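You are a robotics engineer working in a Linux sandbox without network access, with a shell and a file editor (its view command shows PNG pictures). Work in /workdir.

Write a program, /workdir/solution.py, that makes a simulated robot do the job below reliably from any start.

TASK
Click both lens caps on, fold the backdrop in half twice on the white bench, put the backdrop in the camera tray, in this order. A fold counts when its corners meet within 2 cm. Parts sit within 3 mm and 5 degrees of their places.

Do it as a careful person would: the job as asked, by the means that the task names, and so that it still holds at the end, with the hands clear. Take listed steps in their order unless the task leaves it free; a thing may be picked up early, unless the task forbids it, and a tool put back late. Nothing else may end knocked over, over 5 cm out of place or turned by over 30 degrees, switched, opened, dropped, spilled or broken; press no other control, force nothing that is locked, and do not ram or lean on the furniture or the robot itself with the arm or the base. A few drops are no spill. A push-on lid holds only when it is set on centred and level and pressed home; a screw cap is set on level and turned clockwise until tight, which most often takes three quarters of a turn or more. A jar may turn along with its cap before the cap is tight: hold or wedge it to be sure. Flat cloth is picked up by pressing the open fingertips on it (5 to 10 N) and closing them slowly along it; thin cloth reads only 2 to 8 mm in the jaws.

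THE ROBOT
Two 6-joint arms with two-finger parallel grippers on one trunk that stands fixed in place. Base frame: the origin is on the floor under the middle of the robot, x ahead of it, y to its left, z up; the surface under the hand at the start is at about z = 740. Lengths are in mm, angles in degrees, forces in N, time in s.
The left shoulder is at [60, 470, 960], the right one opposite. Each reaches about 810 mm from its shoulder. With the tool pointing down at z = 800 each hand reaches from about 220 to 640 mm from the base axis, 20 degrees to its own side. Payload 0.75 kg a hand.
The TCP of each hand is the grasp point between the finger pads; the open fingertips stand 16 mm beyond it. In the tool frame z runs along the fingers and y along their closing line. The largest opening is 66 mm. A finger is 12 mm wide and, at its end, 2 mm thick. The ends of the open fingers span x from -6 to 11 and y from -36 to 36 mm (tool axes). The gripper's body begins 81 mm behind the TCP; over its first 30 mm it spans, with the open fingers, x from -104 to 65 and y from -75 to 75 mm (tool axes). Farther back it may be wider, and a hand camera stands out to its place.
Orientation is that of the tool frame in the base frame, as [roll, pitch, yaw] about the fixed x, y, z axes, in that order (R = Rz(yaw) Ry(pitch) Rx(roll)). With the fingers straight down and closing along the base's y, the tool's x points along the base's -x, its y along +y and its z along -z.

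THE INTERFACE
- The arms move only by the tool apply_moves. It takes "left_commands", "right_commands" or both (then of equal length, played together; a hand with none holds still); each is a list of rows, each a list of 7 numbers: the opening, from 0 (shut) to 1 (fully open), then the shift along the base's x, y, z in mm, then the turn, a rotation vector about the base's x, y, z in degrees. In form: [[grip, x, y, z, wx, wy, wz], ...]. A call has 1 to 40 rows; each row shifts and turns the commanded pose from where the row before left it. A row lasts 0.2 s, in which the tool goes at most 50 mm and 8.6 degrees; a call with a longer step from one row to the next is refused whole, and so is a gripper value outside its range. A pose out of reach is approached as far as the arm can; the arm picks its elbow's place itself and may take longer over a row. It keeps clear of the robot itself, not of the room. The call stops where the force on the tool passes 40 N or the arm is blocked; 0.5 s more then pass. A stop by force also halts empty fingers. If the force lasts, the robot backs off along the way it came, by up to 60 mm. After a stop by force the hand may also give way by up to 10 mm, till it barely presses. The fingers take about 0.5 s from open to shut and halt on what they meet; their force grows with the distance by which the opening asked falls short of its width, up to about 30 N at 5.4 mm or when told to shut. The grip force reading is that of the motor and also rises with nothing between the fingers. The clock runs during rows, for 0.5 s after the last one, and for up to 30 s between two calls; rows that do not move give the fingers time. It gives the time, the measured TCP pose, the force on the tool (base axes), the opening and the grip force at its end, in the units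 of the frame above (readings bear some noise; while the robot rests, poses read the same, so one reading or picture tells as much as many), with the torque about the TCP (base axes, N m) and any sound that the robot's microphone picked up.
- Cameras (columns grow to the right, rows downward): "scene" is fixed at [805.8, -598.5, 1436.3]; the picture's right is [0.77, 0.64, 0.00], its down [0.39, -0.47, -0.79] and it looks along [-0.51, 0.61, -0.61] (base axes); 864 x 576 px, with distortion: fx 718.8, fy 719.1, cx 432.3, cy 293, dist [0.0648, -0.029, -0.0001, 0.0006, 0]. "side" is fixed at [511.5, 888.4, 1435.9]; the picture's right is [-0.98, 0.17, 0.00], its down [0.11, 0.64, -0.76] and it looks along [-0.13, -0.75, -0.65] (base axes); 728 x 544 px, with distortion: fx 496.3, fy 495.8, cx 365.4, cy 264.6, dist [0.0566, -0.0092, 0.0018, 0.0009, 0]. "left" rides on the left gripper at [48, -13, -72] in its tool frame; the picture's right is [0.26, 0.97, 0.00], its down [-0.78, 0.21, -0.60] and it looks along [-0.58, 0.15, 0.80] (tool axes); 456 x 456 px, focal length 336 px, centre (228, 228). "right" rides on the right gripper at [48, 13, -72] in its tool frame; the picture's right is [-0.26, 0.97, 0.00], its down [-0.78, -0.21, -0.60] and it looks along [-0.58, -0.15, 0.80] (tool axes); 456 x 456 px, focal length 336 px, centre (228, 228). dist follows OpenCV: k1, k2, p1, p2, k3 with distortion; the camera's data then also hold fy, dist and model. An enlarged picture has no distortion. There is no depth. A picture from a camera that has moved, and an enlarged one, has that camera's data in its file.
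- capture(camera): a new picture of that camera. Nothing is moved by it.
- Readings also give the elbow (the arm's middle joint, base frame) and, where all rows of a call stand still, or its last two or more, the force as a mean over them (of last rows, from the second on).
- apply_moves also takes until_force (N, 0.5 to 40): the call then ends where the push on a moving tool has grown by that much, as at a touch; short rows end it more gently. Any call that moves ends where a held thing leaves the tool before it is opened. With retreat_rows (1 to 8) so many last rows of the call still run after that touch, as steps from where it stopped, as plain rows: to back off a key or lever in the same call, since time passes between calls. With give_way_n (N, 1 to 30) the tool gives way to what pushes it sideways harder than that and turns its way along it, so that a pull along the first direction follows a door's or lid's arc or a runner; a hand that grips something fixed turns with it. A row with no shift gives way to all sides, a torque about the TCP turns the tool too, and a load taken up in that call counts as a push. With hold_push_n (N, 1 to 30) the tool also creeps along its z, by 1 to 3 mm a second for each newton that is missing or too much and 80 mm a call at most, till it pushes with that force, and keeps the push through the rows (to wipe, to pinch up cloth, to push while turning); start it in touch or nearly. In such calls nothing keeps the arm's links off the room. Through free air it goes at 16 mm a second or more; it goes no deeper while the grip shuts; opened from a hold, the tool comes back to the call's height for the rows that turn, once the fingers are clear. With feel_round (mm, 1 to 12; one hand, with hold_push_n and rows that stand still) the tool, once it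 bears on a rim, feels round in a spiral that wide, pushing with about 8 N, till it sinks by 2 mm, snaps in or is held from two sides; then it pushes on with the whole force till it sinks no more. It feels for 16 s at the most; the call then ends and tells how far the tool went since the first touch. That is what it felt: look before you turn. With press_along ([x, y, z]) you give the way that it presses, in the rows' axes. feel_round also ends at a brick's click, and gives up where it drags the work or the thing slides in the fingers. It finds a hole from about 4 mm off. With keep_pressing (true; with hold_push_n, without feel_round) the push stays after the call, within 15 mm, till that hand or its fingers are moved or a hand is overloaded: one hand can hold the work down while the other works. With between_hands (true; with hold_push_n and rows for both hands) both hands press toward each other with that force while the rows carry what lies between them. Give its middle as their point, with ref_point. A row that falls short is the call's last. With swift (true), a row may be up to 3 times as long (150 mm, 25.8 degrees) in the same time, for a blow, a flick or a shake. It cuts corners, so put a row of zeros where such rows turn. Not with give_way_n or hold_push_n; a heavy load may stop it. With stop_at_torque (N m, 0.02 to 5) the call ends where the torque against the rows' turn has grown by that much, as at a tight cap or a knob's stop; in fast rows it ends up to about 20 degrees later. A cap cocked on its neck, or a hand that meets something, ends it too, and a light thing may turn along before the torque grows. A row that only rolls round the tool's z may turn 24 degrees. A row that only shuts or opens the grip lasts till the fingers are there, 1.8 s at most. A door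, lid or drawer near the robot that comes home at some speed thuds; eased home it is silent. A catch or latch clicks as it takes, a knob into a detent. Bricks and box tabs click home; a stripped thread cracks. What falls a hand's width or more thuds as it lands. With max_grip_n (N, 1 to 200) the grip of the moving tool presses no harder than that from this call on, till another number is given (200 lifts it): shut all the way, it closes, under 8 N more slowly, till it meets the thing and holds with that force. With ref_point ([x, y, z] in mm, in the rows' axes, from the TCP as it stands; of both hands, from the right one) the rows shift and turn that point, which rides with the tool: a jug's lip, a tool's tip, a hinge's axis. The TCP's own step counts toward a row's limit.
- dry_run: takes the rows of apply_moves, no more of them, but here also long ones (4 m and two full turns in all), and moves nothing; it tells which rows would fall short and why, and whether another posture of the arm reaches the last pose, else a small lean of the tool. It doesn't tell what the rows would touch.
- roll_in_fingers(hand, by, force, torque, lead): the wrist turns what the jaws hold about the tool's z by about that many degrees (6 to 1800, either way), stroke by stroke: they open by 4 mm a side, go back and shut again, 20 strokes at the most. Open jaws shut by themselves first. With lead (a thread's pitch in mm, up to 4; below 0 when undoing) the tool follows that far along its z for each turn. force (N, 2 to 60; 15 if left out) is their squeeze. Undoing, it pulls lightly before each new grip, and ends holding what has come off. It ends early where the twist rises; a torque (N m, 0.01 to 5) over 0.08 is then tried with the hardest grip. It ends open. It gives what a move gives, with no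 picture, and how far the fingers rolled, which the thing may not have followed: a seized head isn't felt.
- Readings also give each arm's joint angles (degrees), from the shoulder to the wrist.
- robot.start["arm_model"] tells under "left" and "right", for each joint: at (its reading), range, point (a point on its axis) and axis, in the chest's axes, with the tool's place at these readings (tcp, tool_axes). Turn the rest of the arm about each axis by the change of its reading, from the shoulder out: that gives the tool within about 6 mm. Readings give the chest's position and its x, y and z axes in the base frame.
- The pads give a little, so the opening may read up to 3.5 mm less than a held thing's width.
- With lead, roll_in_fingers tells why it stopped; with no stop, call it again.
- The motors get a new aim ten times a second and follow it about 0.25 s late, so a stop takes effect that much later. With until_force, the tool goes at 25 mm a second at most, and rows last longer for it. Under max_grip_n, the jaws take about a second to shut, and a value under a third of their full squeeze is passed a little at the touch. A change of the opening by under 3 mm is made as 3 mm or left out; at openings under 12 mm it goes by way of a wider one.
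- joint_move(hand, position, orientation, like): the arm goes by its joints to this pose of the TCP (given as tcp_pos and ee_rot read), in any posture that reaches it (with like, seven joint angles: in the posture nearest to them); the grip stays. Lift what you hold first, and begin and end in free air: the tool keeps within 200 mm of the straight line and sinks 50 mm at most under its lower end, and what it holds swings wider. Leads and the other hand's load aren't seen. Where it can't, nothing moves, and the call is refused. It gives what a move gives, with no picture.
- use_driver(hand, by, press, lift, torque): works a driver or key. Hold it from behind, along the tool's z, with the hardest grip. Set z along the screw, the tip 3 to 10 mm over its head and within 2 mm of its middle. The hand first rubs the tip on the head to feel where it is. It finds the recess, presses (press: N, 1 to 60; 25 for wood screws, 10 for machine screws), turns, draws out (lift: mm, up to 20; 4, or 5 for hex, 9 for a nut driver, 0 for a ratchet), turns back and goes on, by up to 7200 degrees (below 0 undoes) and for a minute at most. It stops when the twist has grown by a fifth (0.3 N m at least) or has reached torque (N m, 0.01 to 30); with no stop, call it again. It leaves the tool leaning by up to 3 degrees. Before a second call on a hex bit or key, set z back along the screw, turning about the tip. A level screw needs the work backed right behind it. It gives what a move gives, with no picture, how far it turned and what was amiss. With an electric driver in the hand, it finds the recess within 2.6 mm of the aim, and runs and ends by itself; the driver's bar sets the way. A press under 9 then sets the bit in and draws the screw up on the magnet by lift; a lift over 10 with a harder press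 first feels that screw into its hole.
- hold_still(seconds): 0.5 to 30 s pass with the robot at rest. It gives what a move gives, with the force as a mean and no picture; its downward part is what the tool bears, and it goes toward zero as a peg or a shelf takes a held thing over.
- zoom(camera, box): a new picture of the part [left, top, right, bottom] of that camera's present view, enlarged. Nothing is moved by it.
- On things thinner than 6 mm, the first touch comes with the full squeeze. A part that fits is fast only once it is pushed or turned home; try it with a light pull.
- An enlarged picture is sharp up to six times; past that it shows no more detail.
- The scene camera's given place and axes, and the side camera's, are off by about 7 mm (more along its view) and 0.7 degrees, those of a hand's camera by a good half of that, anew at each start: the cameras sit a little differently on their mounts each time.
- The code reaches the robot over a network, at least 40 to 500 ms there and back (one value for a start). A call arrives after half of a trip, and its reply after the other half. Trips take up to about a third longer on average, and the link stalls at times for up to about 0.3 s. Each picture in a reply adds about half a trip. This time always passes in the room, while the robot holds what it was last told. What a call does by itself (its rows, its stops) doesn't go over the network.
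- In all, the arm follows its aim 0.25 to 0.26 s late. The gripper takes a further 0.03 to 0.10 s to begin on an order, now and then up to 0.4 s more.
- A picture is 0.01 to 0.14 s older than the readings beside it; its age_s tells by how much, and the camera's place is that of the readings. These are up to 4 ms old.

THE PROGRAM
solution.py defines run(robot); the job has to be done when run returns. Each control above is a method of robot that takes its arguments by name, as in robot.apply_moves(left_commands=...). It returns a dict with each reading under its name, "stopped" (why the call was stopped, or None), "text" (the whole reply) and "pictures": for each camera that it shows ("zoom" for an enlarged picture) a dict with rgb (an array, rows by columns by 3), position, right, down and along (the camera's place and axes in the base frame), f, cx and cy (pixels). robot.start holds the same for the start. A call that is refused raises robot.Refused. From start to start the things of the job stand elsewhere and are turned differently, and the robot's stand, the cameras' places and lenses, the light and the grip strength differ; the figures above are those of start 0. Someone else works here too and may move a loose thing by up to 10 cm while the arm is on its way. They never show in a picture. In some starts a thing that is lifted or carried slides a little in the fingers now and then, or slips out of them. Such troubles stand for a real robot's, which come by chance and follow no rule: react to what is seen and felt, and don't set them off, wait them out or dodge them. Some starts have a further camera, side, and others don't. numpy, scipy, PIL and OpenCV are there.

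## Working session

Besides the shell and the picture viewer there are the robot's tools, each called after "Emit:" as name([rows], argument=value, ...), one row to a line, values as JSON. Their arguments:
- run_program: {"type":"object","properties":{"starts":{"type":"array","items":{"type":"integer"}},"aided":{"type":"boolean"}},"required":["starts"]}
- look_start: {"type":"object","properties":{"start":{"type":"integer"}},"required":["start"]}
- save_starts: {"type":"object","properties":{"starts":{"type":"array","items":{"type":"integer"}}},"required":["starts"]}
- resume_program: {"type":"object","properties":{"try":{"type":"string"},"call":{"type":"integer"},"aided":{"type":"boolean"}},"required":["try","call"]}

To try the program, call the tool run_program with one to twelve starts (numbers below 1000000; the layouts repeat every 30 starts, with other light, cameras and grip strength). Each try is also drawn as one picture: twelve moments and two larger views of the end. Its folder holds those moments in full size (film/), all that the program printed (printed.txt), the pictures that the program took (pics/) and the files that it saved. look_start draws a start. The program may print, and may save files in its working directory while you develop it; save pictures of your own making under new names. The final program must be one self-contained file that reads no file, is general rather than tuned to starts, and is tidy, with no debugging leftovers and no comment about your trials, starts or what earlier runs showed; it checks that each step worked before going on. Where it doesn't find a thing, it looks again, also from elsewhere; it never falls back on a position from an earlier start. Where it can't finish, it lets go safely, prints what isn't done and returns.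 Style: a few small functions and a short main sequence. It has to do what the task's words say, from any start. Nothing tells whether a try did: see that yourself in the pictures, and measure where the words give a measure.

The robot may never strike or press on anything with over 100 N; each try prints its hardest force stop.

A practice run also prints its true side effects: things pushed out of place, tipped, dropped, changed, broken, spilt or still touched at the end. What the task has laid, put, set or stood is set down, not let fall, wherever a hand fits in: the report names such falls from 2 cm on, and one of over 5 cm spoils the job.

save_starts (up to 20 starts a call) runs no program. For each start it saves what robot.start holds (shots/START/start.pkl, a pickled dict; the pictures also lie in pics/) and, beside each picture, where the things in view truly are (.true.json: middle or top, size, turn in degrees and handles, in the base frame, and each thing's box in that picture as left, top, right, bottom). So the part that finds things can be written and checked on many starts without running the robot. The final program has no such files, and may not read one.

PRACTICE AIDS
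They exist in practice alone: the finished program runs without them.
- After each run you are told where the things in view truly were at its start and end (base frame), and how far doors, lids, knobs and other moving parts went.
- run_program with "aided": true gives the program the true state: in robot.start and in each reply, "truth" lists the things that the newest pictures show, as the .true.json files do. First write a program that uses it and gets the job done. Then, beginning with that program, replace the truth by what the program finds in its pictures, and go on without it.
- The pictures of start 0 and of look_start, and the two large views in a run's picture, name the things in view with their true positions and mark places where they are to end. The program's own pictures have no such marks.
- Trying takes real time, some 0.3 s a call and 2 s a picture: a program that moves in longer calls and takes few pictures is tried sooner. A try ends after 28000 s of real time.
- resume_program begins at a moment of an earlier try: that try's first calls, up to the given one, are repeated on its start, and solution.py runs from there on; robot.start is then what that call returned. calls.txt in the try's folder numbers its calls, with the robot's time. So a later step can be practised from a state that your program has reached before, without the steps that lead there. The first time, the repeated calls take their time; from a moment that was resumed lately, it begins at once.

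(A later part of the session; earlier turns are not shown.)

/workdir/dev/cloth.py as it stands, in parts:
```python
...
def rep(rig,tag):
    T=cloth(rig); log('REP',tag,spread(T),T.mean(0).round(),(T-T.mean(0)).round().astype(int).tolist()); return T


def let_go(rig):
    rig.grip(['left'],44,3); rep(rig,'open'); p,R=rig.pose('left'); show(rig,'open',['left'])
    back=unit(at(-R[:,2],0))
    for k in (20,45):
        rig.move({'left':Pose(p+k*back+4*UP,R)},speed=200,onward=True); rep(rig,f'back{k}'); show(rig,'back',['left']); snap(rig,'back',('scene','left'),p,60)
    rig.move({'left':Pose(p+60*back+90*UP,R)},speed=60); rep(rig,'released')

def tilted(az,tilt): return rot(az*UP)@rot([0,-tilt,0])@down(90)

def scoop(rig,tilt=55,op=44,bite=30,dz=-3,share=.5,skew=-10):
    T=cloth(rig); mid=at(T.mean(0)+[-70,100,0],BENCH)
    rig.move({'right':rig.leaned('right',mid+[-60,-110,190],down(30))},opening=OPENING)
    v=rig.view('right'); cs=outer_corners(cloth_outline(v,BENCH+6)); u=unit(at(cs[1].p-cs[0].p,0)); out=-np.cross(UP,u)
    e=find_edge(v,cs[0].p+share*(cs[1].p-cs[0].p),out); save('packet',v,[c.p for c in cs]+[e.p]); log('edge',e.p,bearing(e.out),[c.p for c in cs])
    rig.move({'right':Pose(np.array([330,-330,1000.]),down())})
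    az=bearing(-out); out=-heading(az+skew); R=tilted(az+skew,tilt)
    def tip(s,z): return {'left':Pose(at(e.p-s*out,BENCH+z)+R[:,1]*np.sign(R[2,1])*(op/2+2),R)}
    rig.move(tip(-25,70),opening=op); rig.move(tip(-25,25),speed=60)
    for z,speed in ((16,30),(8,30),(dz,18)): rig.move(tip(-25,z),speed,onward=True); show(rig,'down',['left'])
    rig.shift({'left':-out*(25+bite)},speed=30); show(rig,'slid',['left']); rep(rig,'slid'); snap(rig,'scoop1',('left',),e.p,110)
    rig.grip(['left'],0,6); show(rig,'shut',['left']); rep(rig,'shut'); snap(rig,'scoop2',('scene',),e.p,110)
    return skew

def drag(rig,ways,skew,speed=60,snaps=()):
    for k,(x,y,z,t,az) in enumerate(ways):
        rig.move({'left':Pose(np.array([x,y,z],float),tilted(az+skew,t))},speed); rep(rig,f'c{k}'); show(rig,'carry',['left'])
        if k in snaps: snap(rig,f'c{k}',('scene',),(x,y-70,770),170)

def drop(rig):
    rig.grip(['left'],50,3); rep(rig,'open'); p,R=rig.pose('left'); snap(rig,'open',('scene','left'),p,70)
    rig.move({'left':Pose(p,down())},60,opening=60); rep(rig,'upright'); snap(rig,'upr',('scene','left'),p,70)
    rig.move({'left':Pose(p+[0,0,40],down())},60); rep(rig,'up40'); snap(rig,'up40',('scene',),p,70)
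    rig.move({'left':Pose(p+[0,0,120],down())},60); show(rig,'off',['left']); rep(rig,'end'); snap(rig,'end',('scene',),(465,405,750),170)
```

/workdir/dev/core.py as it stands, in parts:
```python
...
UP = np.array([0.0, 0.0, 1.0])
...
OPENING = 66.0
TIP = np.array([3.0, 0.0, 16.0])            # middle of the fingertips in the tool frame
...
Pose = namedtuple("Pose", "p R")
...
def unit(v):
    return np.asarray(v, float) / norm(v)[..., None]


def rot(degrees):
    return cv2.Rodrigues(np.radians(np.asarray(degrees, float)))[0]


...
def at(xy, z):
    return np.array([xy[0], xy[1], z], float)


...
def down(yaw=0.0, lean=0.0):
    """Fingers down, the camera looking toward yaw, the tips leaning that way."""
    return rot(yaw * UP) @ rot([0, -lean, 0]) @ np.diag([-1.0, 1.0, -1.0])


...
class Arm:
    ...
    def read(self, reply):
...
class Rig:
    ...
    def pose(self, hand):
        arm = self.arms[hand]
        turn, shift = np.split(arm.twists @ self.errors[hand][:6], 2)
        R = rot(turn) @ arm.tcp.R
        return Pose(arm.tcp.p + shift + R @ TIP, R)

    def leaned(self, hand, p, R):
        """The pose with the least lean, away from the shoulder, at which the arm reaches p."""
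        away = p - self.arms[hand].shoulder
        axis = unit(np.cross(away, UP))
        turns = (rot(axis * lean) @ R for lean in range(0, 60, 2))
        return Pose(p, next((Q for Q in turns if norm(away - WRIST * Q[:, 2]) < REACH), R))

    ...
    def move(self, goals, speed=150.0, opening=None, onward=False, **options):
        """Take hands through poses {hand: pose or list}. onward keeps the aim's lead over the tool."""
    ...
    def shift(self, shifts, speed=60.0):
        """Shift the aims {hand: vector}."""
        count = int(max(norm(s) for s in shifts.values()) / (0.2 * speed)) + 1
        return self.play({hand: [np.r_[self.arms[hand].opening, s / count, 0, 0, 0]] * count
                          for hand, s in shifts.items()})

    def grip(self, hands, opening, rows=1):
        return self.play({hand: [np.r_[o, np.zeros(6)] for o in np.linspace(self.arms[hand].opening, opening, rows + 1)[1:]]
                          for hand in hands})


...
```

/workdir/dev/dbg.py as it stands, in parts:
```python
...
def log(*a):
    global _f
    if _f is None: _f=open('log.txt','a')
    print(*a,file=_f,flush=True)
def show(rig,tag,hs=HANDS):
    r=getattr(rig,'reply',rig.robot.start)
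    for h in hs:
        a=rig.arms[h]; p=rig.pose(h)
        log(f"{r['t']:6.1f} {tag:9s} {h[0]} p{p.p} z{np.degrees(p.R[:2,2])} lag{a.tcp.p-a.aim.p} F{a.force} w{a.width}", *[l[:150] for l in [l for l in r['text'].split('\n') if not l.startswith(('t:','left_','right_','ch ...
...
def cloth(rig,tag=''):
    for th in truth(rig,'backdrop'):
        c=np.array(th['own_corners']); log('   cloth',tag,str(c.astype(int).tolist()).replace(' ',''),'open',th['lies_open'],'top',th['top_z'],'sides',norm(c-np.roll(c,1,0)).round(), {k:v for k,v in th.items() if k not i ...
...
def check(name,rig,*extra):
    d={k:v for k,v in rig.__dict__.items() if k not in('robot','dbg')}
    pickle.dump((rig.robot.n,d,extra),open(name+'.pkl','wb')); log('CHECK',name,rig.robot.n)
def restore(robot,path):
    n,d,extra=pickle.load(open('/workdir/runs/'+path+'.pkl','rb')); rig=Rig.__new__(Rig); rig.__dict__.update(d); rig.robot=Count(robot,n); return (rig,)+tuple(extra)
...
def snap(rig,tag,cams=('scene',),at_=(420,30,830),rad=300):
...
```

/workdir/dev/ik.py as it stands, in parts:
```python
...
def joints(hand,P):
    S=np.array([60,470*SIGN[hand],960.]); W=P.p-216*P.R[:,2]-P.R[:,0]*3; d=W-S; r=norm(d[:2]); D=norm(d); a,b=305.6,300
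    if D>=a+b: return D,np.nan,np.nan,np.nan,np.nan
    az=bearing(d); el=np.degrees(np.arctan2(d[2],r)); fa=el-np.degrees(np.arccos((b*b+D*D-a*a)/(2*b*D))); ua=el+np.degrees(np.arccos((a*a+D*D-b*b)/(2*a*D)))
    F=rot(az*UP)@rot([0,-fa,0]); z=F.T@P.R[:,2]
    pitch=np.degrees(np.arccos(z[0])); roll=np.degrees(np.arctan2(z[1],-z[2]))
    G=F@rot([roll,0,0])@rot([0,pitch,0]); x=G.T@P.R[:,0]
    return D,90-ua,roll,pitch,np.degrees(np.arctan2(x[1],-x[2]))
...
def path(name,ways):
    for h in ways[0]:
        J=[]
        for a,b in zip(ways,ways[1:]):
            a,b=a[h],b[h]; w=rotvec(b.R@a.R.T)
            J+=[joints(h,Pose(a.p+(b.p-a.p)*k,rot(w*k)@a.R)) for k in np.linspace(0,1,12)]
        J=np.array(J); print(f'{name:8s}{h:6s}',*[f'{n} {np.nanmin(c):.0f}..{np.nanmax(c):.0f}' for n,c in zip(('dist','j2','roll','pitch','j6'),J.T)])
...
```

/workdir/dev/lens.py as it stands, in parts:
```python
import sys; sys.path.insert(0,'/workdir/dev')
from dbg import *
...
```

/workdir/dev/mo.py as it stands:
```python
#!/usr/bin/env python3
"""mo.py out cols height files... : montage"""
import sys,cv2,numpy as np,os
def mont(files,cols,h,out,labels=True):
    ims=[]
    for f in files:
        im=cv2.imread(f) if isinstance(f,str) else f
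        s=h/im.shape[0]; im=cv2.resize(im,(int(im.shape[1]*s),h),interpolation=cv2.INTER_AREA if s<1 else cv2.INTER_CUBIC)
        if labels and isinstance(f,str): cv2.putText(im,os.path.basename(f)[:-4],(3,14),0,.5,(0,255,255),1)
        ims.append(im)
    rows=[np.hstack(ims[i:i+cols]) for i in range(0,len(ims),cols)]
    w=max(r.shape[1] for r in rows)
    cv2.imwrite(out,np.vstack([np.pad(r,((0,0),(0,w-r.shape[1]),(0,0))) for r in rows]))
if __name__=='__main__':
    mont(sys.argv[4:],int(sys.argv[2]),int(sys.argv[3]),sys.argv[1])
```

```bash
cd /workdir; d=$(ls -d runs/* | tail -1); grep -E "^REP|back|slid|shut|reach|stop|CHECK" $d/log.txt | grep -v cloth | cut -c1-120; python3 dev/mo.py /tmp/a.png 6 300 $d/s*.png
```

```text
REP held 19.3 [ 574. -126.  743.] [[-1, -4, 2], [-3, 4, -2], [-3, -8, -1], [6, 8, 0]]
REP open 19.3 [ 574. -126.  742.] [[-2, -5, 2], [-2, 5, -2], [-2, -9, -2], [6, 8, 0]]
REP back20 19.5 [ 558. -132.  742.] [[-2, -4, 2], [-2, 6, -2], [-4, -8, -2], [7, 8, 0]]
 107.1 back      l p[427.5 -99.6 765.1] z[ 43.5 -18. ] lag[ 2.5  6.8 -7.4] F[  6.7 -12.4  -1.3] w42.4
REP back45 18.6 [ 522. -144.  743.] [[-2, -4, 2], [0, 6, -2], [-5, -8, -2], [8, 6, 1]]
 108.5 back      l p[398.7 -90.3 765.1] z[ 43.3 -17.9] lag[  1.5   6.7 -12.8] F[  5.1 -11.5  -3.3] w42.9
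REP released 19.3 [ 518. -146.  743.] [[-2, -4, 2], [0, 6, -2], [-6, -8, -2], [8, 6, 1]]
 124.6 slid      l p[407.3 -77.5 762.7] z[ 41.7 -22.5] lag[-12.9  -2.6   7.6] F[-13.1  12.9  12.1] w43.2
REP slid 19.3 [ 522. -146.  743.] [[-3, -4, 2], [-1, 6, -2], [-5, -8, -2], [8, 6, 1]]
 132.1 shut      l p[416.5 -70.8 755.7] z[ 41.9 -21.6] lag[-4.1  4.   0.8] F[-2.4  4.2  4.1] w7.6
REP shut 19.3 [ 521. -146.  743.] [[-2, -4, 2], [0, 6, -2], [-5, -8, -2], [8, 6, 1]]
CHECK scoop 90
REP c0 19.6 [458. -62. 743.] [[-4, -2, 2], [6, 4, -1], [-10, -2, -2], [9, 0, 2]]
REP c1 19.4 [450. -48. 743.] [[-4, -2, 2], [6, 4, -1], [-10, -2, -2], [8, 0, 2]]
 136.6 carry     l p[416.6  77.9 768.1] z[ 28.2 -30.2] lag[0. 0. 0.] F[ 5.4 -7.7 -6.8] w6.2 left hand out of reach, appr
REP c2 20.4 [448. -47. 743.] [[-4, -1, 2], [6, 3, -1], [-11, -1, -2], [9, 0, 2]]
 137.8 carry     l p[416.5  79.4 769.2] z[ 28.2 -30.1] lag[0. 0. 0.] F[ 4.4 -5.4 -7.8] w6.2 left hand out of reach, appr
REP c3 19.4 [446. -44. 743.] [[-4, -1, 2], [6, 3, -1], [-10, -1, -2], [9, -1, 2]]
 138.6 carry     l p[416.8  82.1 770.1] z[ 28.2 -30. ] lag[0. 0. 0.] F[ 5.4 -6.9 -8. ] w6.2 left hand out of reach, appr
REP c4 19.4 [444. -40. 743.] [[-4, -2, 2], [6, 2, -1], [-10, 0, -2], [8, 0, 2]]
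 139.8 carry     l p[416.6  86.2 770.3] z[ 28.  -29.9] lag[0. 0. 0.] F[ 5.4 -7.2 -8.1] w6.2 left hand out of reach, appr
REP c5 19.4 [442. -37. 743.] [[-4, -1, 2], [6, 3, -1], [-10, -1, -2], [8, -1, 2]]
 140.9 carry     l p[415.6  89.5 769.9] z[ 28.  -29.8] lag[0. 0. 0.] F[ 4.8 -6.2 -7. ] w6.2 left hand out of reach, appr
REP c6 19.4 [440. -34. 744.] [[-4, -1, 2], [6, 2, -2], [-10, -1, -2], [8, -1, 2]]
 141.8 carry     l p[416.6  92.3 771.2] z[ 28.2 -29.7] lag[0. 0. 0.] F[ 5.  -6.3 -8.1] w6.2 left hand out of reach, appr
CHECK in 102
REP open 20.4 [443. -38. 743.] [[-4, -2, 2], [6, 4, -1], [-11, -2, -2], [9, 0, 2]]
REP upright 20.4 [443. -38. 743.] [[-4, -2, 2], [6, 4, -1], [-11, -2, -2], [9, 0, 2]]
REP up40 20.4 [443. -38. 743.] [[-4, -2, 2], [6, 4, -1], [-11, -2, -2], [9, 0, 2]]
REP end 20.4 [443. -38. 743.] [[-4, -2, 2], [6, 4, -1], [-11, -2, -2], [9, 0, 2]]
```

View /tmp/a.png

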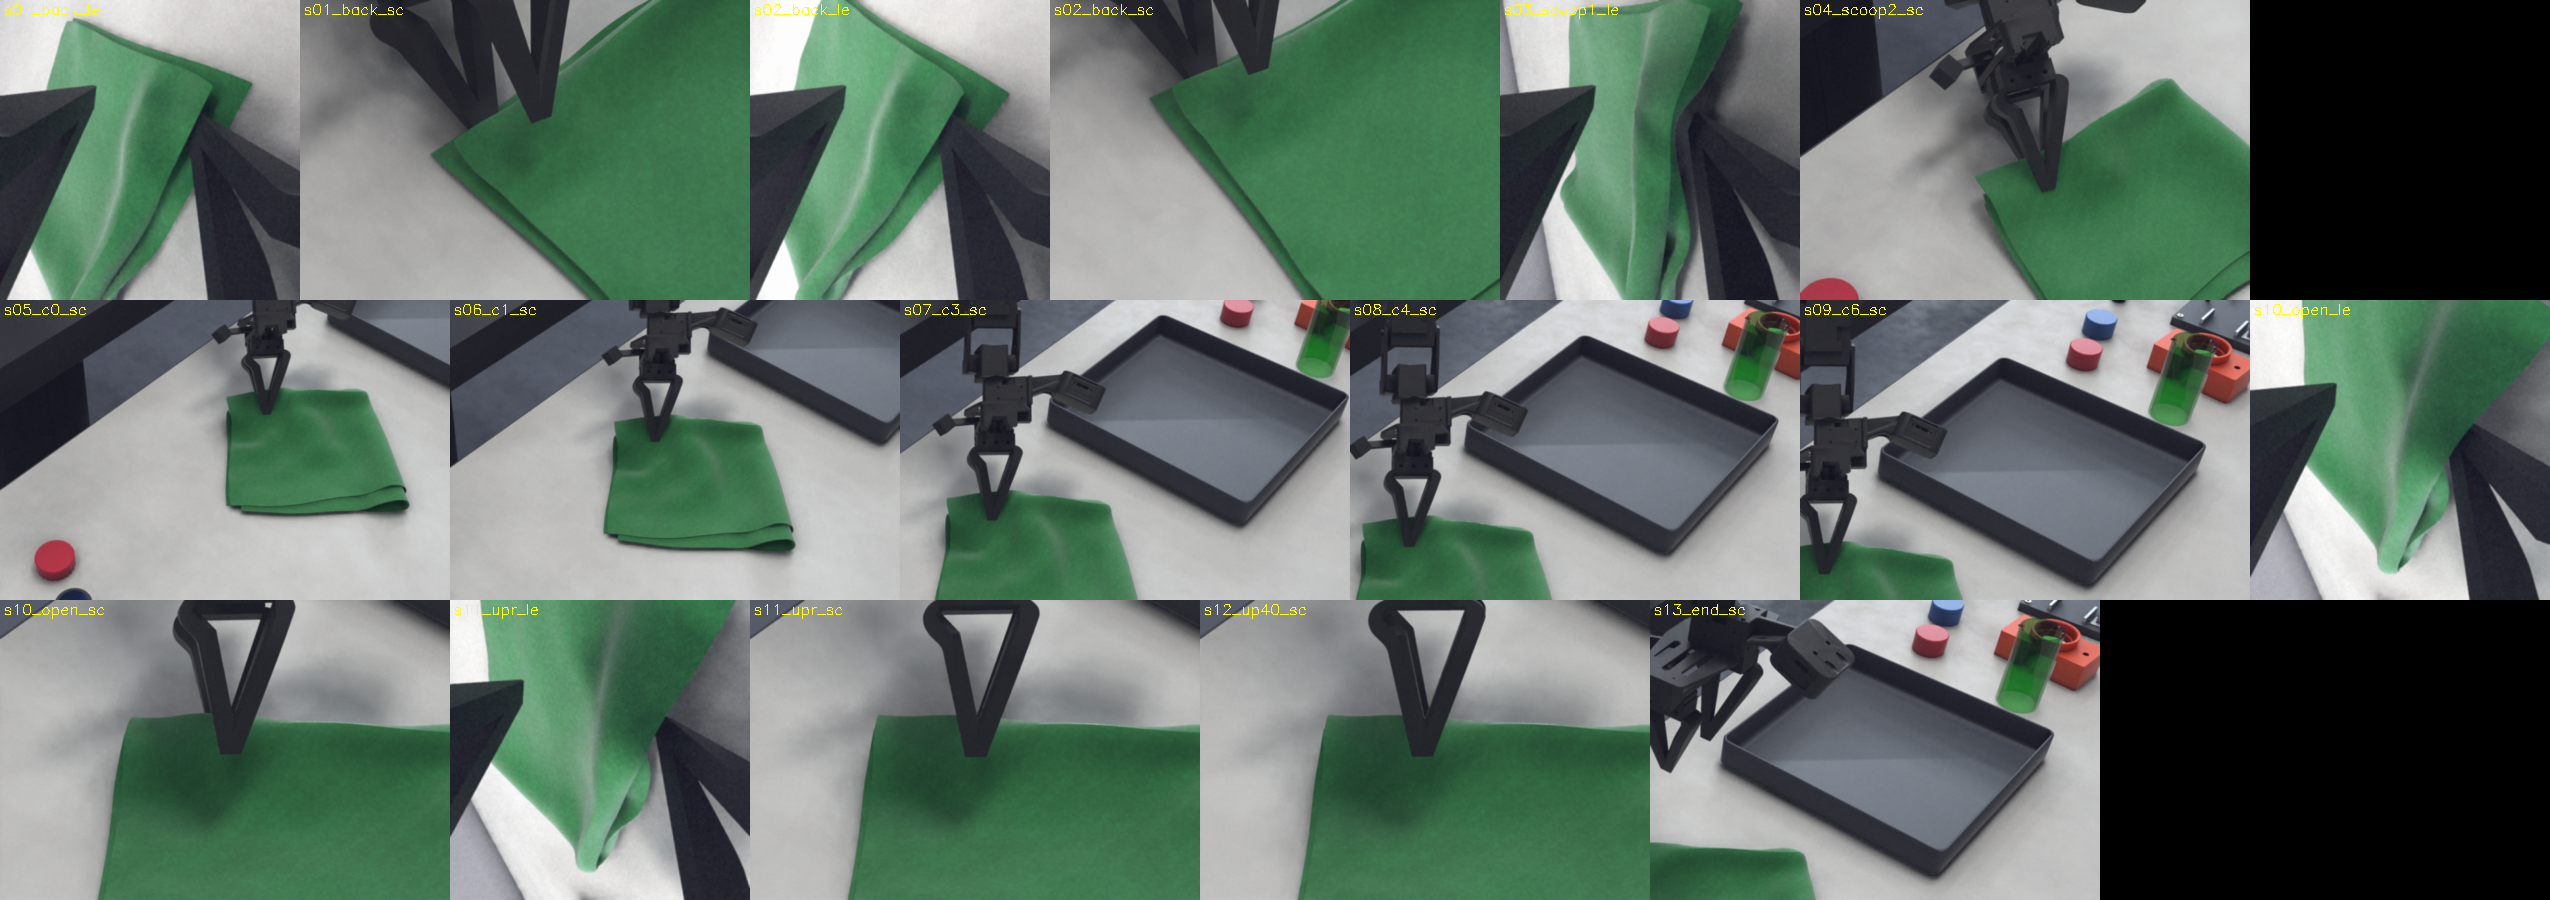

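```bash
cd /workdir
python3 - <<'E'
s=open('dev/cloth.py').read()
i=s.index('def let_go'); j=s.index('def scoop')
s=s[:i]+'''def let_go(rig):
    rig.shift({'left':6*UP}); rig.grip(['left'],18,3); rep(rig,'open'); p,R=rig.pose('left'); show(rig,'open',['left'])
    back=unit(at(-R[:,2],0))
    rig.move({'left':Pose(p+45*back+4*UP,R)},speed=120,onward=True); rep(rig,'back'); show(rig,'back',['left'])
    rig.move({'left':Pose(p+50*back+130*UP,R)},speed=100); rep(rig,'released')

def tilted(az,tilt): return rot(az*UP)@rot([0,-tilt,0])@down(-90)

def flip(rig,goal):
    arm=rig.arms['left']; now=rig.pose('left'); j=np.array(rig.reply['left_joint angles'])
    j[4]-=180*np.sign(j[4]); j[5]*=-1
    p=arm.tcp.p+(goal.p-goal.R@TIP)-(now.p-now.R@TIP); R=goal.R
    log('joints',rig.reply['left_joint angles'],j)
    rig.reply=rig.robot.joint_move(hand='left',position=p.tolist(),orientation=Rotation.from_matrix(R).as_euler('xyz',degrees=True).tolist(),like=j.tolist())
    for a in rig.arms.values(): a.read(rig.reply)
    arm.aim=Pose(p,R); log('joints',rig.reply['left_joint angles']); show(rig,'flip',['left'])

'''+s[j:]
s=s.replace("""    rig.move({'right':rig.leaned('right',mid+[-60,-110,190],down(30))},opening=OPENING)
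""","""    flip(rig,Pose(mid+[-70,90,150],tilted(-5,55)))
    rig.move({'right':rig.leaned('right',mid+[-70,-90,190],down(30))},opening=OPENING)
""")
s=s.replace("rig.move({'left':Pose(p,down())},60,opening=60)","R=tilted(-90,15); rig.move({'left':Pose(p,R)},60,opening=60)").replace("Pose(p+[0,0,40],down())","Pose(p+[0,0,40],R)").replace("Pose(p+[0,0,120],down())","Pose(p+[0,0,120],R)")
s=s.replace("show(rig,'carry',['left'])","show(rig,'carry',['left']); log('joints',rig.reply['left_joint angles'])")
open('dev/cloth.py','w').write(s)
E
cat > solution.py <<'E'
import sys; sys.path.insert(0,'/workdir/dev')
from dbg import *
from cloth import *
def run(robot):
    rig,=restore(robot,f'023_start2/page'); rep(rig,'held')
    let_go(rig); skew=scoop(rig,skew=0); check('scoop',rig)
    drag(rig,[(410,50,780,55,-25),(420,130,795,55,-55),(445,200,805,50,-80),(460,270,808,45,-90),(460,340,805,45,-90),(460,400,795,45,-90),(460,440,785,40,-90),(460,465,775,35,-90)],0,snaps=(1,2,4,5,7)); check('in',rig)
    drop(rig)
E
cat > /tmp/t.py <<'E'
import sys; sys.path.insert(0,'/workdir/dev')
from ik import *
from cloth import tilted
np.set_printoptions(precision=0,suppress=True)
for x,y,z,t,az in [(430,-20,760,55,0),(410,50,780,55,-25),(420,130,795,55,-55),(445,200,805,50,-80),(460,270,808,45,-90),(460,340,805,45,-90),(460,400,795,45,-90),(460,440,785,40,-90),(460,465,775,35,-90),(460,465,775,15,-90)]:
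    print(np.array(joints('left',Pose(np.array([x,y,z*1.]),tilted(az,t)))))
E
python3 /tmp/t.py
```

```text
[535.  70.  70.  54. -23.]
[400.  50. 117.  33. -54.]
[ 326.   41. -153.   32. -103.]
[ 370.   41.  -84.   43. -137.]
[ 400.   42.  -60.   54. -143.]
[ 398.   42.  -55.   59. -139.]
[ 406.   44.  -51.   63. -135.]
[ 412.   45.  -45.   62. -136.]
[ 414.   45.  -40.   60. -137.]
[ 401.   39.  -20.   48. -159.]
```

Emit:
resume_program(try="023_start2", call=70, aided=true)

```text
start 2: the program ran to its end; ended at 154 s after 40 calls; force stops 1, the hardest at 40 N; side effects: none; picture: runs/028_start2/film.png
truly, at the start (base frame, mm): lens cap middle [368.0, -241.0, 747.0], turned -97.0 degrees; lens cap middle [296.0, -319.0, 747.0], turned -55.0 degrees; backdrop middle [495.0, 29.0, 751.0], its own corners [[350.0, 154.0, 741.0], [403.0, -125.0, 741.0], [639.0, -96.0, 741.0], [592.0, 188.0, 741.0]], 53% lying open; white bench top [595.0, 470.0, 740.0], turned -90.0 degrees; backdrop tray top [465.0, 405.0, 744.0], turned -90.0 degrees; camera tray middle [465.0, 405.0, 757.0], turned -90.0 degrees
truly, at the end (base frame, mm): lens cap middle [368.0, -241.0, 747.0], turned -97.0 degrees; lens cap middle [296.0, -319.0, 747.0], turned -55.0 degrees; backdrop middle [467.0, 397.0, 752.0], its own corners [[353.0, 357.0, 747.0], [375.0, 312.0, 749.0], [350.0, 357.0, 745.0], [362.0, 348.0, 746.0]], 27% lying open; white bench top [595.0, 470.0, 740.0], turned -90.0 degrees; backdrop tray top [465.0, 405.0, 744.0], turned -90.0 degrees; camera tray middle [465.0, 405.0, 757.0], turned -90.0 degrees; stack tube middle [525.0, 610.0, 790.0], turned -90.0 degrees; test slug middle [395.0, 640.0, 752.0], turned -90.0 degrees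; tube bridge middle [515.0, 710.0, 763.0], turned -95.0 degrees; test slug middle [375.0, 720.0, 752.0], turned -90.0 degrees; clamp nut middle [355.0, 820.0, 755.0], turned -90.0 degrees; filter bowl middle [575.0, -630.0, 790.0], turned -90.0 degrees
```

```bash
cd /workdir; d=$(ls -d runs/* | tail -1); grep -E "^REP|joints|flip|slid|shut|reach|stop|CHECK" $d/log.txt | grep -v cloth | cut -c1-120; python3 dev/mo.py /tmp/a.png 6 300 $d/s*.png $d/packet.png
```

```text
REP held 19.3 [ 574. -126.  743.] [[-1, -4, 2], [-3, 4, -2], [-3, -8, -1], [6, 8, 0]]
REP open 19.8 [ 573. -126.  742.] [[-1, -5, 2], [-2, 5, -2], [-3, -9, -2], [7, 8, 0]]
REP back 19.4 [ 533. -142.  743.] [[-2, -4, 2], [-1, 6, -2], [-4, -8, -2], [8, 7, 1]]
REP released 19.9 [ 533. -142.  742.] [[-2, -4, 2], [-1, 5, -2], [-5, -8, -2], [8, 7, 0]]
joints [69.8, 43.8, 0.0, 73.4, -60.9, 47.3, -162.5] [  69.8   43.8    0.    73.4  119.1  -47.3 -162.5]
joints [68.0, 30.5, 0.0, 101.4, 105.5, -48.8, -155.1]
 114.0 flip      l p[395.8  56.2 871.8] z[48.2 -4.4] lag[ -2.8   0.5 -21.3] F[ 3.9 -9.8 -4.2] w17.6
 127.7 slid      l p[420.9 -54.  762.2] z[ 45.7 -11.6] lag[-15.   -6.4  -0.8] F[-8.9  8.2  9. ] w43.2
REP slid 18.7 [ 533. -142.  743.] [[-2, -4, 2], [-1, 5, -2], [-4, -8, -2], [8, 6, 1]]
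 128.8 shut      l p[425.  -51.6 759.6] z[ 45.8 -11.3] lag[0. 0. 0.] F[-1.3  3.3  1.9] w36.5 stopped in row 1 (left hand
REP shut 18.7 [ 533. -142.  743.] [[-2, -4, 2], [-1, 5, -2], [-4, -8, -2], [8, 6, 1]]
CHECK scoop 87
REP c0 17.9 [457. -89. 743.] [[-4, -2, 2], [3, 5, -2], [-7, -5, -2], [9, 2, 2]]
joints [60.6, 39.4, 0.0, 108.3, 66.2, -29.7, -125.4]
REP c1 17.6 [390. -16. 743.] [[-4, 0, 2], [4, 4, -2], [-8, 0, -2], [8, -2, 2]]
joints [36.6, 29.5, 0.0, 126.1, -30.1, -29.9, -69.1]
REP c2 18.3 [357.  90. 743.] [[-4, 2, 3], [6, 1, -2], [-8, 3, -2], [7, -7, 1]]
joints [15.9, 28.9, 0.0, 116.3, -97.4, -42.4, -36.5]
REP c3 17.3 [358. 189. 743.] [[-4, 3, 2], [6, -1, -2], [-6, 5, -2], [4, -8, 1]]
joints [6.2, 29.2, 0.0, 108.5, -117.7, -53.5, -32.2]
REP c4 18.5 [369. 233. 742.] [[-3, 2, 2], [6, 1, -2], [-8, 5, -2], [6, -7, 0]]
joints [-3.5, 29.5, 0.0, 108.3, -121.3, -59.6, -37.7]
REP c5 17.7 [365. 292. 750.] [[-4, 4, 2], [7, -4, 0], [-8, 4, -4], [6, -5, 2]]
joints [-12.0, 31.8, 0.0, 107.0, -125.6, -63.8, -42.0]
REP c6 25.6 [365. 322. 748.] [[-5, 6, 2], [9, -11, 0], [-9, 7, -3], [4, -3, 1]]
joints [-15.7, 32.1, 0.0, 105.6, -131.6, -63.0, -41.8]
REP c7 52.5 [360. 343. 747.] [[-6, 13, 0], [15, -32, 2], [-10, 14, -2], [2, 4, -1]]
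joints [-17.0, 32.2, 0.0, 104.8, -136.7, -60.8, -40.3]
CHECK in 100
REP open 51.6 [360. 344. 747.] [[-7, 14, 0], [15, -32, 2], [-10, 14, -2], [2, 4, -1]]
REP upright 51.6 [360. 344. 747.] [[-7, 14, 0], [15, -32, 2], [-10, 14, -2], [2, 4, -1]]
REP up40 51.6 [360. 344. 747.] [[-7, 14, 0], [15, -32, 2], [-10, 14, -2], [2, 4, -1]]
REP end 51.6 [360. 344. 747.] [[-7, 14, 0], [15, -32, 2], [-10, 14, -2], [2, 4, -1]]
```

View /tmp/a.png

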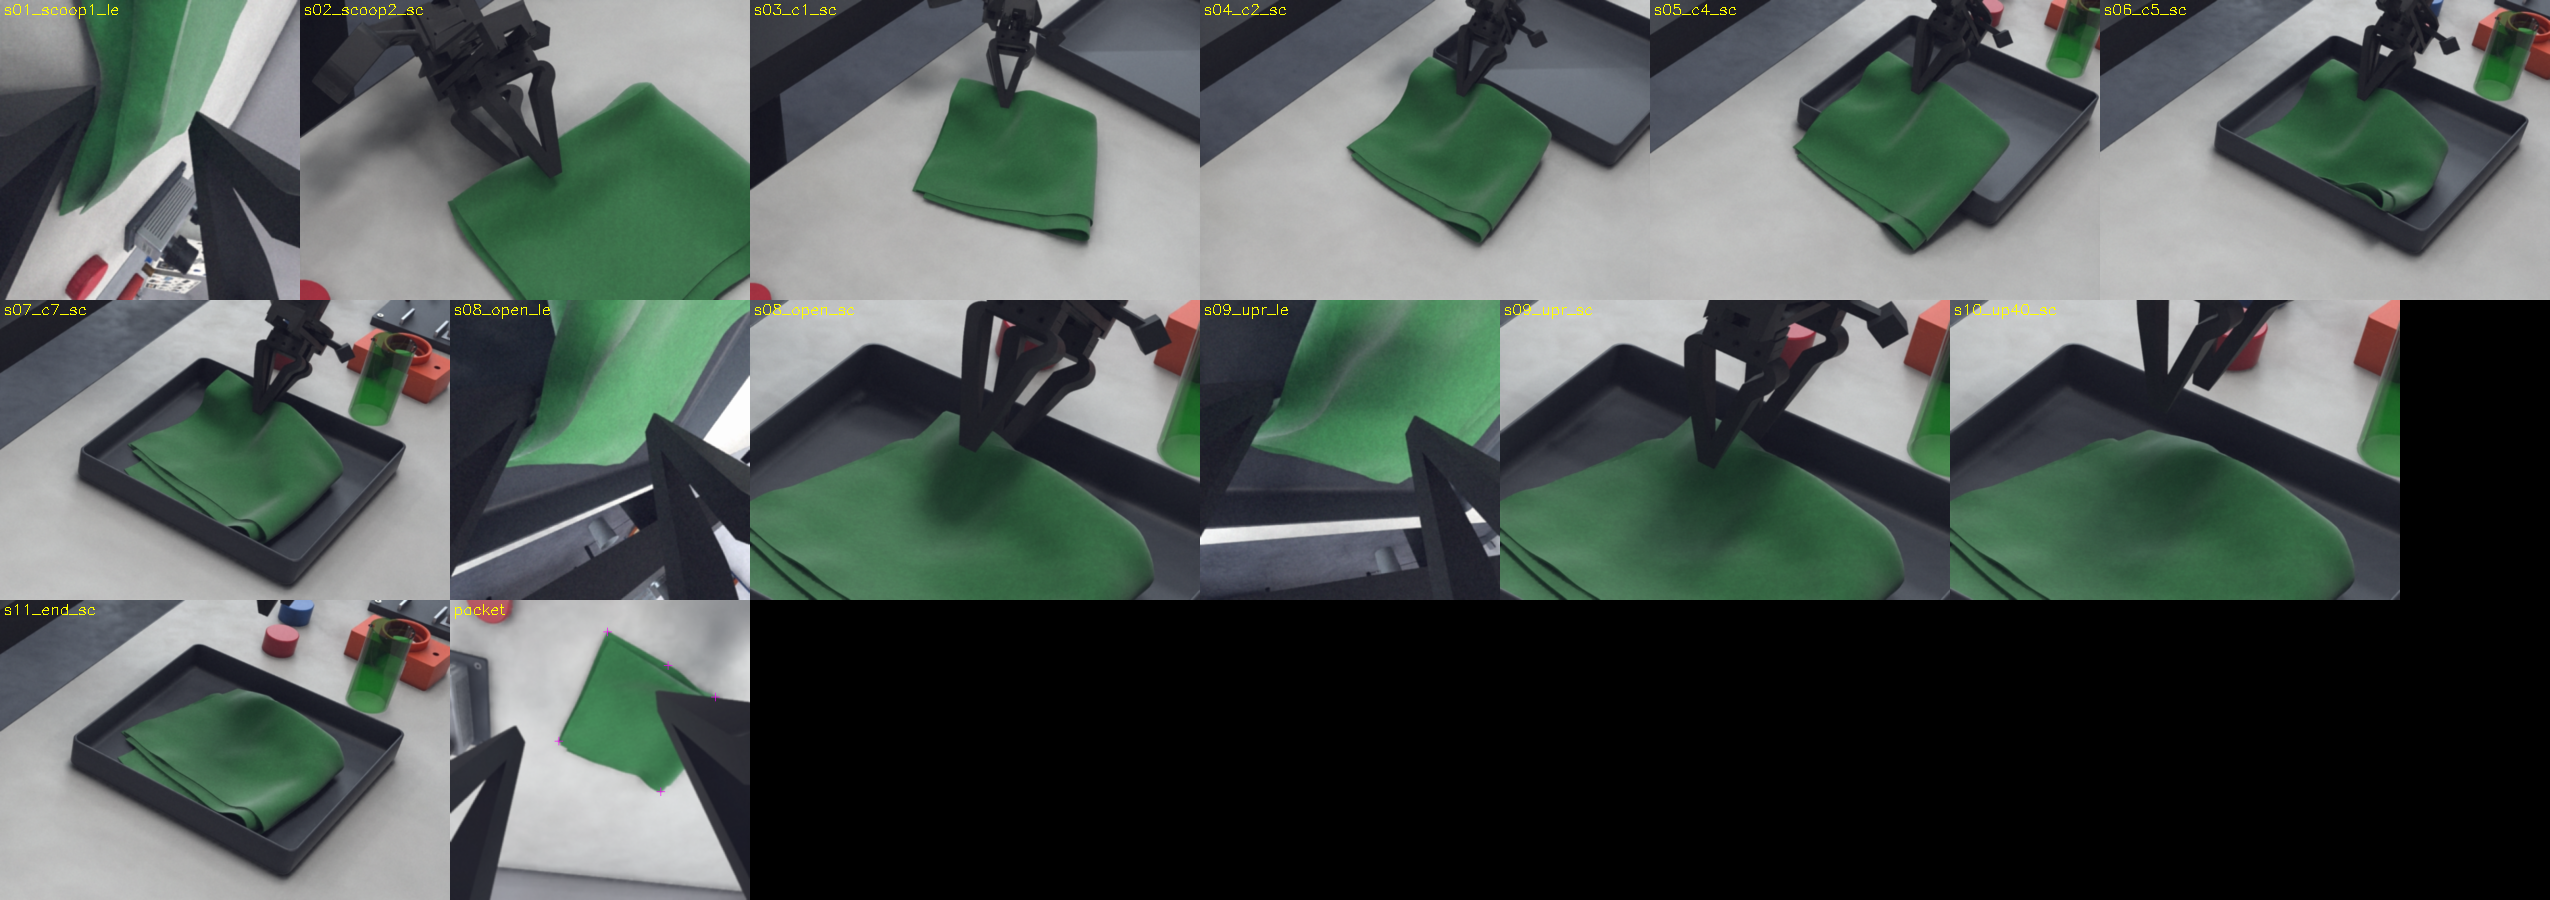

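```bash
cd /workdir && d=runs/028_start2; grep -E " (carry|down|slid|shut|open|back|off) " $d/log.txt | grep -v -E "cloth|REP" | cut -c1-290; grep -E "^edge" $d/log.txt; python3 dev/mo.py /tmp/a.png 3 560 $d/s05*.png $d/s06*.png $d/s07*.png
```

```text
 107.1 open      l p[ 441.3 -105.7  765.9] z[ 43.4 -17.6] lag[-2.9  7.8 -9. ] F[0.7 1.3 0.4] w17.6
 108.1 back      l p[399.8 -87.8 755.1] z[ 42.8 -17.5] lag[ -1.5   9.6 -22.2] F[  5.  -12.7  -6.9] w17.6
 122.5 down      l p[379.2 -32.6 774.8] z[ 45.7 -11.1] lag[-2.2  5.3 -8.3] F[-3.6  8.9  4.4] w43.5
 123.6 down      l p[379.6 -32.8 769.3] z[ 45.5 -11.4] lag[-2.6  4.4 -6.6] F[-3.9  7.4  4.8] w43.5
 125.0 down      l p[379.8 -33.1 762.2] z[ 45.8 -11. ] lag[-2.9  3.1 -1.2] F[-7.7 14.  12.5] w42.9
 127.7 slid      l p[420.9 -54.  762.2] z[ 45.7 -11.6] lag[-15.   -6.4  -0.8] F[-8.9  8.2  9. ] w43.2
 128.8 shut      l p[425.  -51.6 759.6] z[ 45.8 -11.3] lag[0. 0. 0.] F[-1.3  3.3  1.9] w36.5 stopped in row 1 (left hand): the force on the tool passed its limit at 40 N (the readings are from after the stop); the commanded pose is now the mea
 131.6 carry     l p[407.3  43.6 772.4] z[ 41.3 -20.9] lag[-2.1 -0.7 -6. ] F[ 3.9 -8.  -8.9] w3.0
 133.8 carry     l p[409.6 123.5 789. ] z[ 23.6 -39.6] lag[-1.7 -3.4 -1.5] F[ 6.  -5.6 -6.7] w3.0
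 136.4 carry     l p[436.2 202.3 802.7] z[  4.9 -42.4] lag[-4.  -4.9  4.1] F[-5.1  0.6 -0.5] w3.0
 138.5 carry     l p[456.9 268.  816.2] z[ -1.4 -40.1] lag[-3.3 -5.9 10.5] F[-9.3  0.1  2.1] w3.0
 140.3 carry     l p[460.7 332.2 818.4] z[ -1.4 -41.1] lag[ 1.  -7.6 13.4] F[-0.6 -0.6  1.6] w3.0
 142.5 carry     l p[457.8 392.5 806.8] z[ -1.7 -41.2] lag[-2.  -7.3 11.4] F[-8.4 -2.4  2.1] w3.0
 144.3 carry     l p[457.6 431.7 797.1] z[ -1.6 -37.8] lag[-2.6 -8.6 11.9] F[-8.  -2.9  3.2] w3.0
 145.6 carry     l p[457.7 456.4 787.5] z[ -1.6 -33.9] lag[-2.6 -8.9 12.2] F[-6.3 -2.4  3.1] w3.0
 153.7 off       l p[454.8 454.4 902.4] z[ -3. -15.] lag[-2.5 -5.5 -3.5] F[-1.6  0.2 -6.4] w59.9
edge [391.  -34.2 746. ] 166.6498940535683 [array([413. ,  45.3, 746. ]), array([ 374.8, -115.2,  746. ]), array([ 533.1, -145.7,  746. ]), array([599.3,  49.7, 746. ])]
```

View /tmp/a.png

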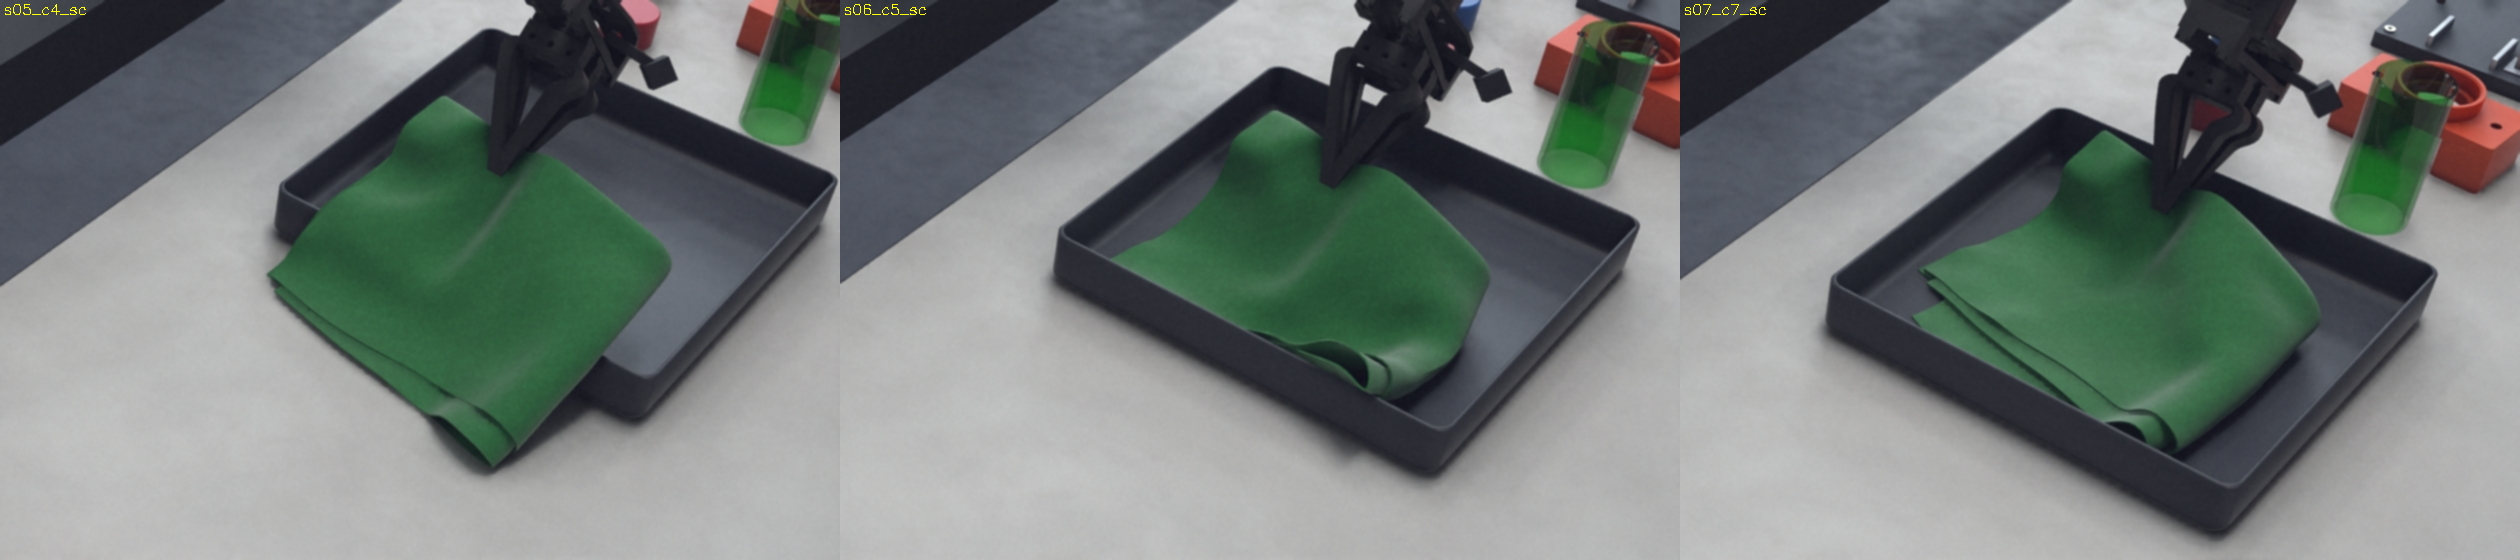

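```bash
cd /workdir && python3 - <<'E'
s=open('dev/cloth.py').read()
s=s.replace("rig.grip(['left'],0,6); show(rig,'shut',['left']); rep","rig.grip(['left'],0,6) or rig.grip(['left'],0,4); show(rig,'shut',['left']); rep")
s=s.replace("rig.shift({'left':-out*(25+bite)},speed=30)","rig.shift({'left':-out*(33+bite)},speed=30)")
s=s.replace("; snap(rig,'open',('scene','left'),p,70)","").replace("; snap(rig,'upr',('scene','left'),p,70)","").replace("; snap(rig,'up40',('scene',),p,70)","")
open('dev/cloth.py','w').write(s)
E
```

```text
(no output)
```

Emit:
resume_program(try="023_start2", call=70, aided=true)

```text
start 2: the program ran to its end; ended at 160 s after 35 calls; force stops 0; side effects: none; picture: runs/029_start2/film.png
truly, at the start (base frame, mm): lens cap middle [368.0, -241.0, 747.0], turned -97.0 degrees; lens cap middle [296.0, -319.0, 747.0], turned -55.0 degrees; backdrop middle [495.0, 29.0, 751.0], its own corners [[350.0, 154.0, 741.0], [403.0, -125.0, 741.0], [639.0, -96.0, 741.0], [592.0, 188.0, 741.0]], 53% lying open; white bench top [595.0, 470.0, 740.0], turned -90.0 degrees; backdrop tray top [465.0, 405.0, 744.0], turned -90.0 degrees; camera tray middle [465.0, 405.0, 757.0], turned -90.0 degrees
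truly, at the end (base frame, mm): lens cap middle [368.0, -241.0, 747.0], turned -97.0 degrees; lens cap middle [296.0, -319.0, 747.0], turned -55.0 degrees; backdrop middle [465.0, 407.0, 755.0], its own corners [[357.0, 358.0, 749.0], [373.0, 340.0, 748.0], [354.0, 358.0, 745.0], [368.0, 350.0, 748.0]], 24% lying open; white bench top [595.0, 470.0, 740.0], turned -90.0 degrees; backdrop tray top [465.0, 405.0, 744.0], turned -90.0 degrees; camera tray middle [465.0, 405.0, 757.0], turned -90.0 degrees; stack tube middle [525.0, 610.0, 790.0], turned -90.0 degrees; test slug middle [395.0, 640.0, 752.0], turned -90.0 degrees; tube bridge middle [515.0, 710.0, 763.0], turned -95.0 degrees; test slug middle [375.0, 720.0, 752.0], turned -90.0 degrees; clamp nut middle [355.0, 820.0, 755.0], turned -90.0 degrees; filter bowl middle [575.0, -630.0, 790.0], turned -90.0 degrees
```

```bash
cd /workdir; d=$(ls -d runs/* | tail -1); grep -E "^REP|slid|shut|reach|stop|CHECK" $d/log.txt | grep -v cloth | cut -c1-120; python3 dev/mo.py /tmp/a.png 4 330 $d/s*.png
```

```text
REP held 19.3 [ 574. -126.  743.] [[-1, -4, 2], [-3, 4, -2], [-3, -8, -1], [6, 8, 0]]
REP open 19.8 [ 573. -126.  742.] [[-1, -5, 2], [-2, 5, -2], [-3, -9, -2], [7, 8, 0]]
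REP back 18.7 [ 534. -142.  743.] [[-2, -4, 2], [0, 6, -2], [-4, -8, -2], [8, 6, 1]]
REP released 19.3 [ 533. -142.  743.] [[-2, -4, 2], [-1, 6, -2], [-5, -8, -2], [8, 6, 1]]
 127.8 slid      l p[429.2 -57.5 762.2] z[ 45.7 -11.2] lag[-14.1  -6.3  -1.3] F[-9.   9.   8.4] w43.2
REP slid 18.7 [ 534. -142.  743.] [[-2, -4, 2], [0, 6, -2], [-4, -8, -2], [8, 6, 1]]
 135.8 shut      l p[441.4 -48.2 754.6] z[ 45.8 -10.2] lag[-2.   2.9 -8.8] F[-3.7  5.4  3.6] w8.4
REP shut 19.4 [ 536. -142.  743.] [[-2, -4, 2], [0, 6, -2], [-4, -8, -2], [8, 6, 1]]
CHECK scoop 87
REP c0 19.1 [456. -78. 743.] [[-4, -2, 3], [2, 4, -2], [-8, -6, -2], [8, 4, 1]]
REP c1 19.3 [386.  -6. 743.] [[-4, 1, 3], [4, 2, -2], [-10, -2, -2], [10, -1, 1]]
REP c2 19.0 [354.  98. 743.] [[-4, 3, 3], [6, 0, -1], [-10, 3, -2], [8, -5, 1]]
REP c3 18.6 [351. 200. 743.] [[-2, 4, 3], [4, -2, -1], [-8, 6, -2], [5, -8, 1]]
REP c4 17.9 [367. 240. 746.] [[-4, 2, 6], [6, -5, -3], [-8, 6, -1], [6, -3, -1]]
REP c5 24.6 [363. 298. 748.] [[-5, 6, 0], [9, -10, 2], [-9, 6, -4], [6, -3, 2]]
REP c6 24.8 [364. 329. 748.] [[-5, 6, 2], [9, -11, 0], [-9, 6, -2], [5, -2, 2]]
REP c7 26.3 [364. 350. 748.] [[-6, 6, 2], [10, -12, 0], [-10, 6, -2], [6, -2, 0]]
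CHECK in 100
REP open 26.3 [363. 352. 748.] [[-6, 6, 2], [10, -12, 0], [-9, 6, -2], [5, -2, 0]]
REP upright 26.3 [363. 352. 748.] [[-6, 6, 2], [10, -12, 0], [-9, 6, -2], [5, -2, 0]]
REP up40 26.3 [363. 352. 748.] [[-6, 6, 2], [10, -12, 0], [-9, 6, -2], [5, -2, 0]]
REP end 26.3 [363. 352. 748.] [[-6, 6, 2], [10, -12, 0], [-9, 6, -2], [5, -2, 0]]
```

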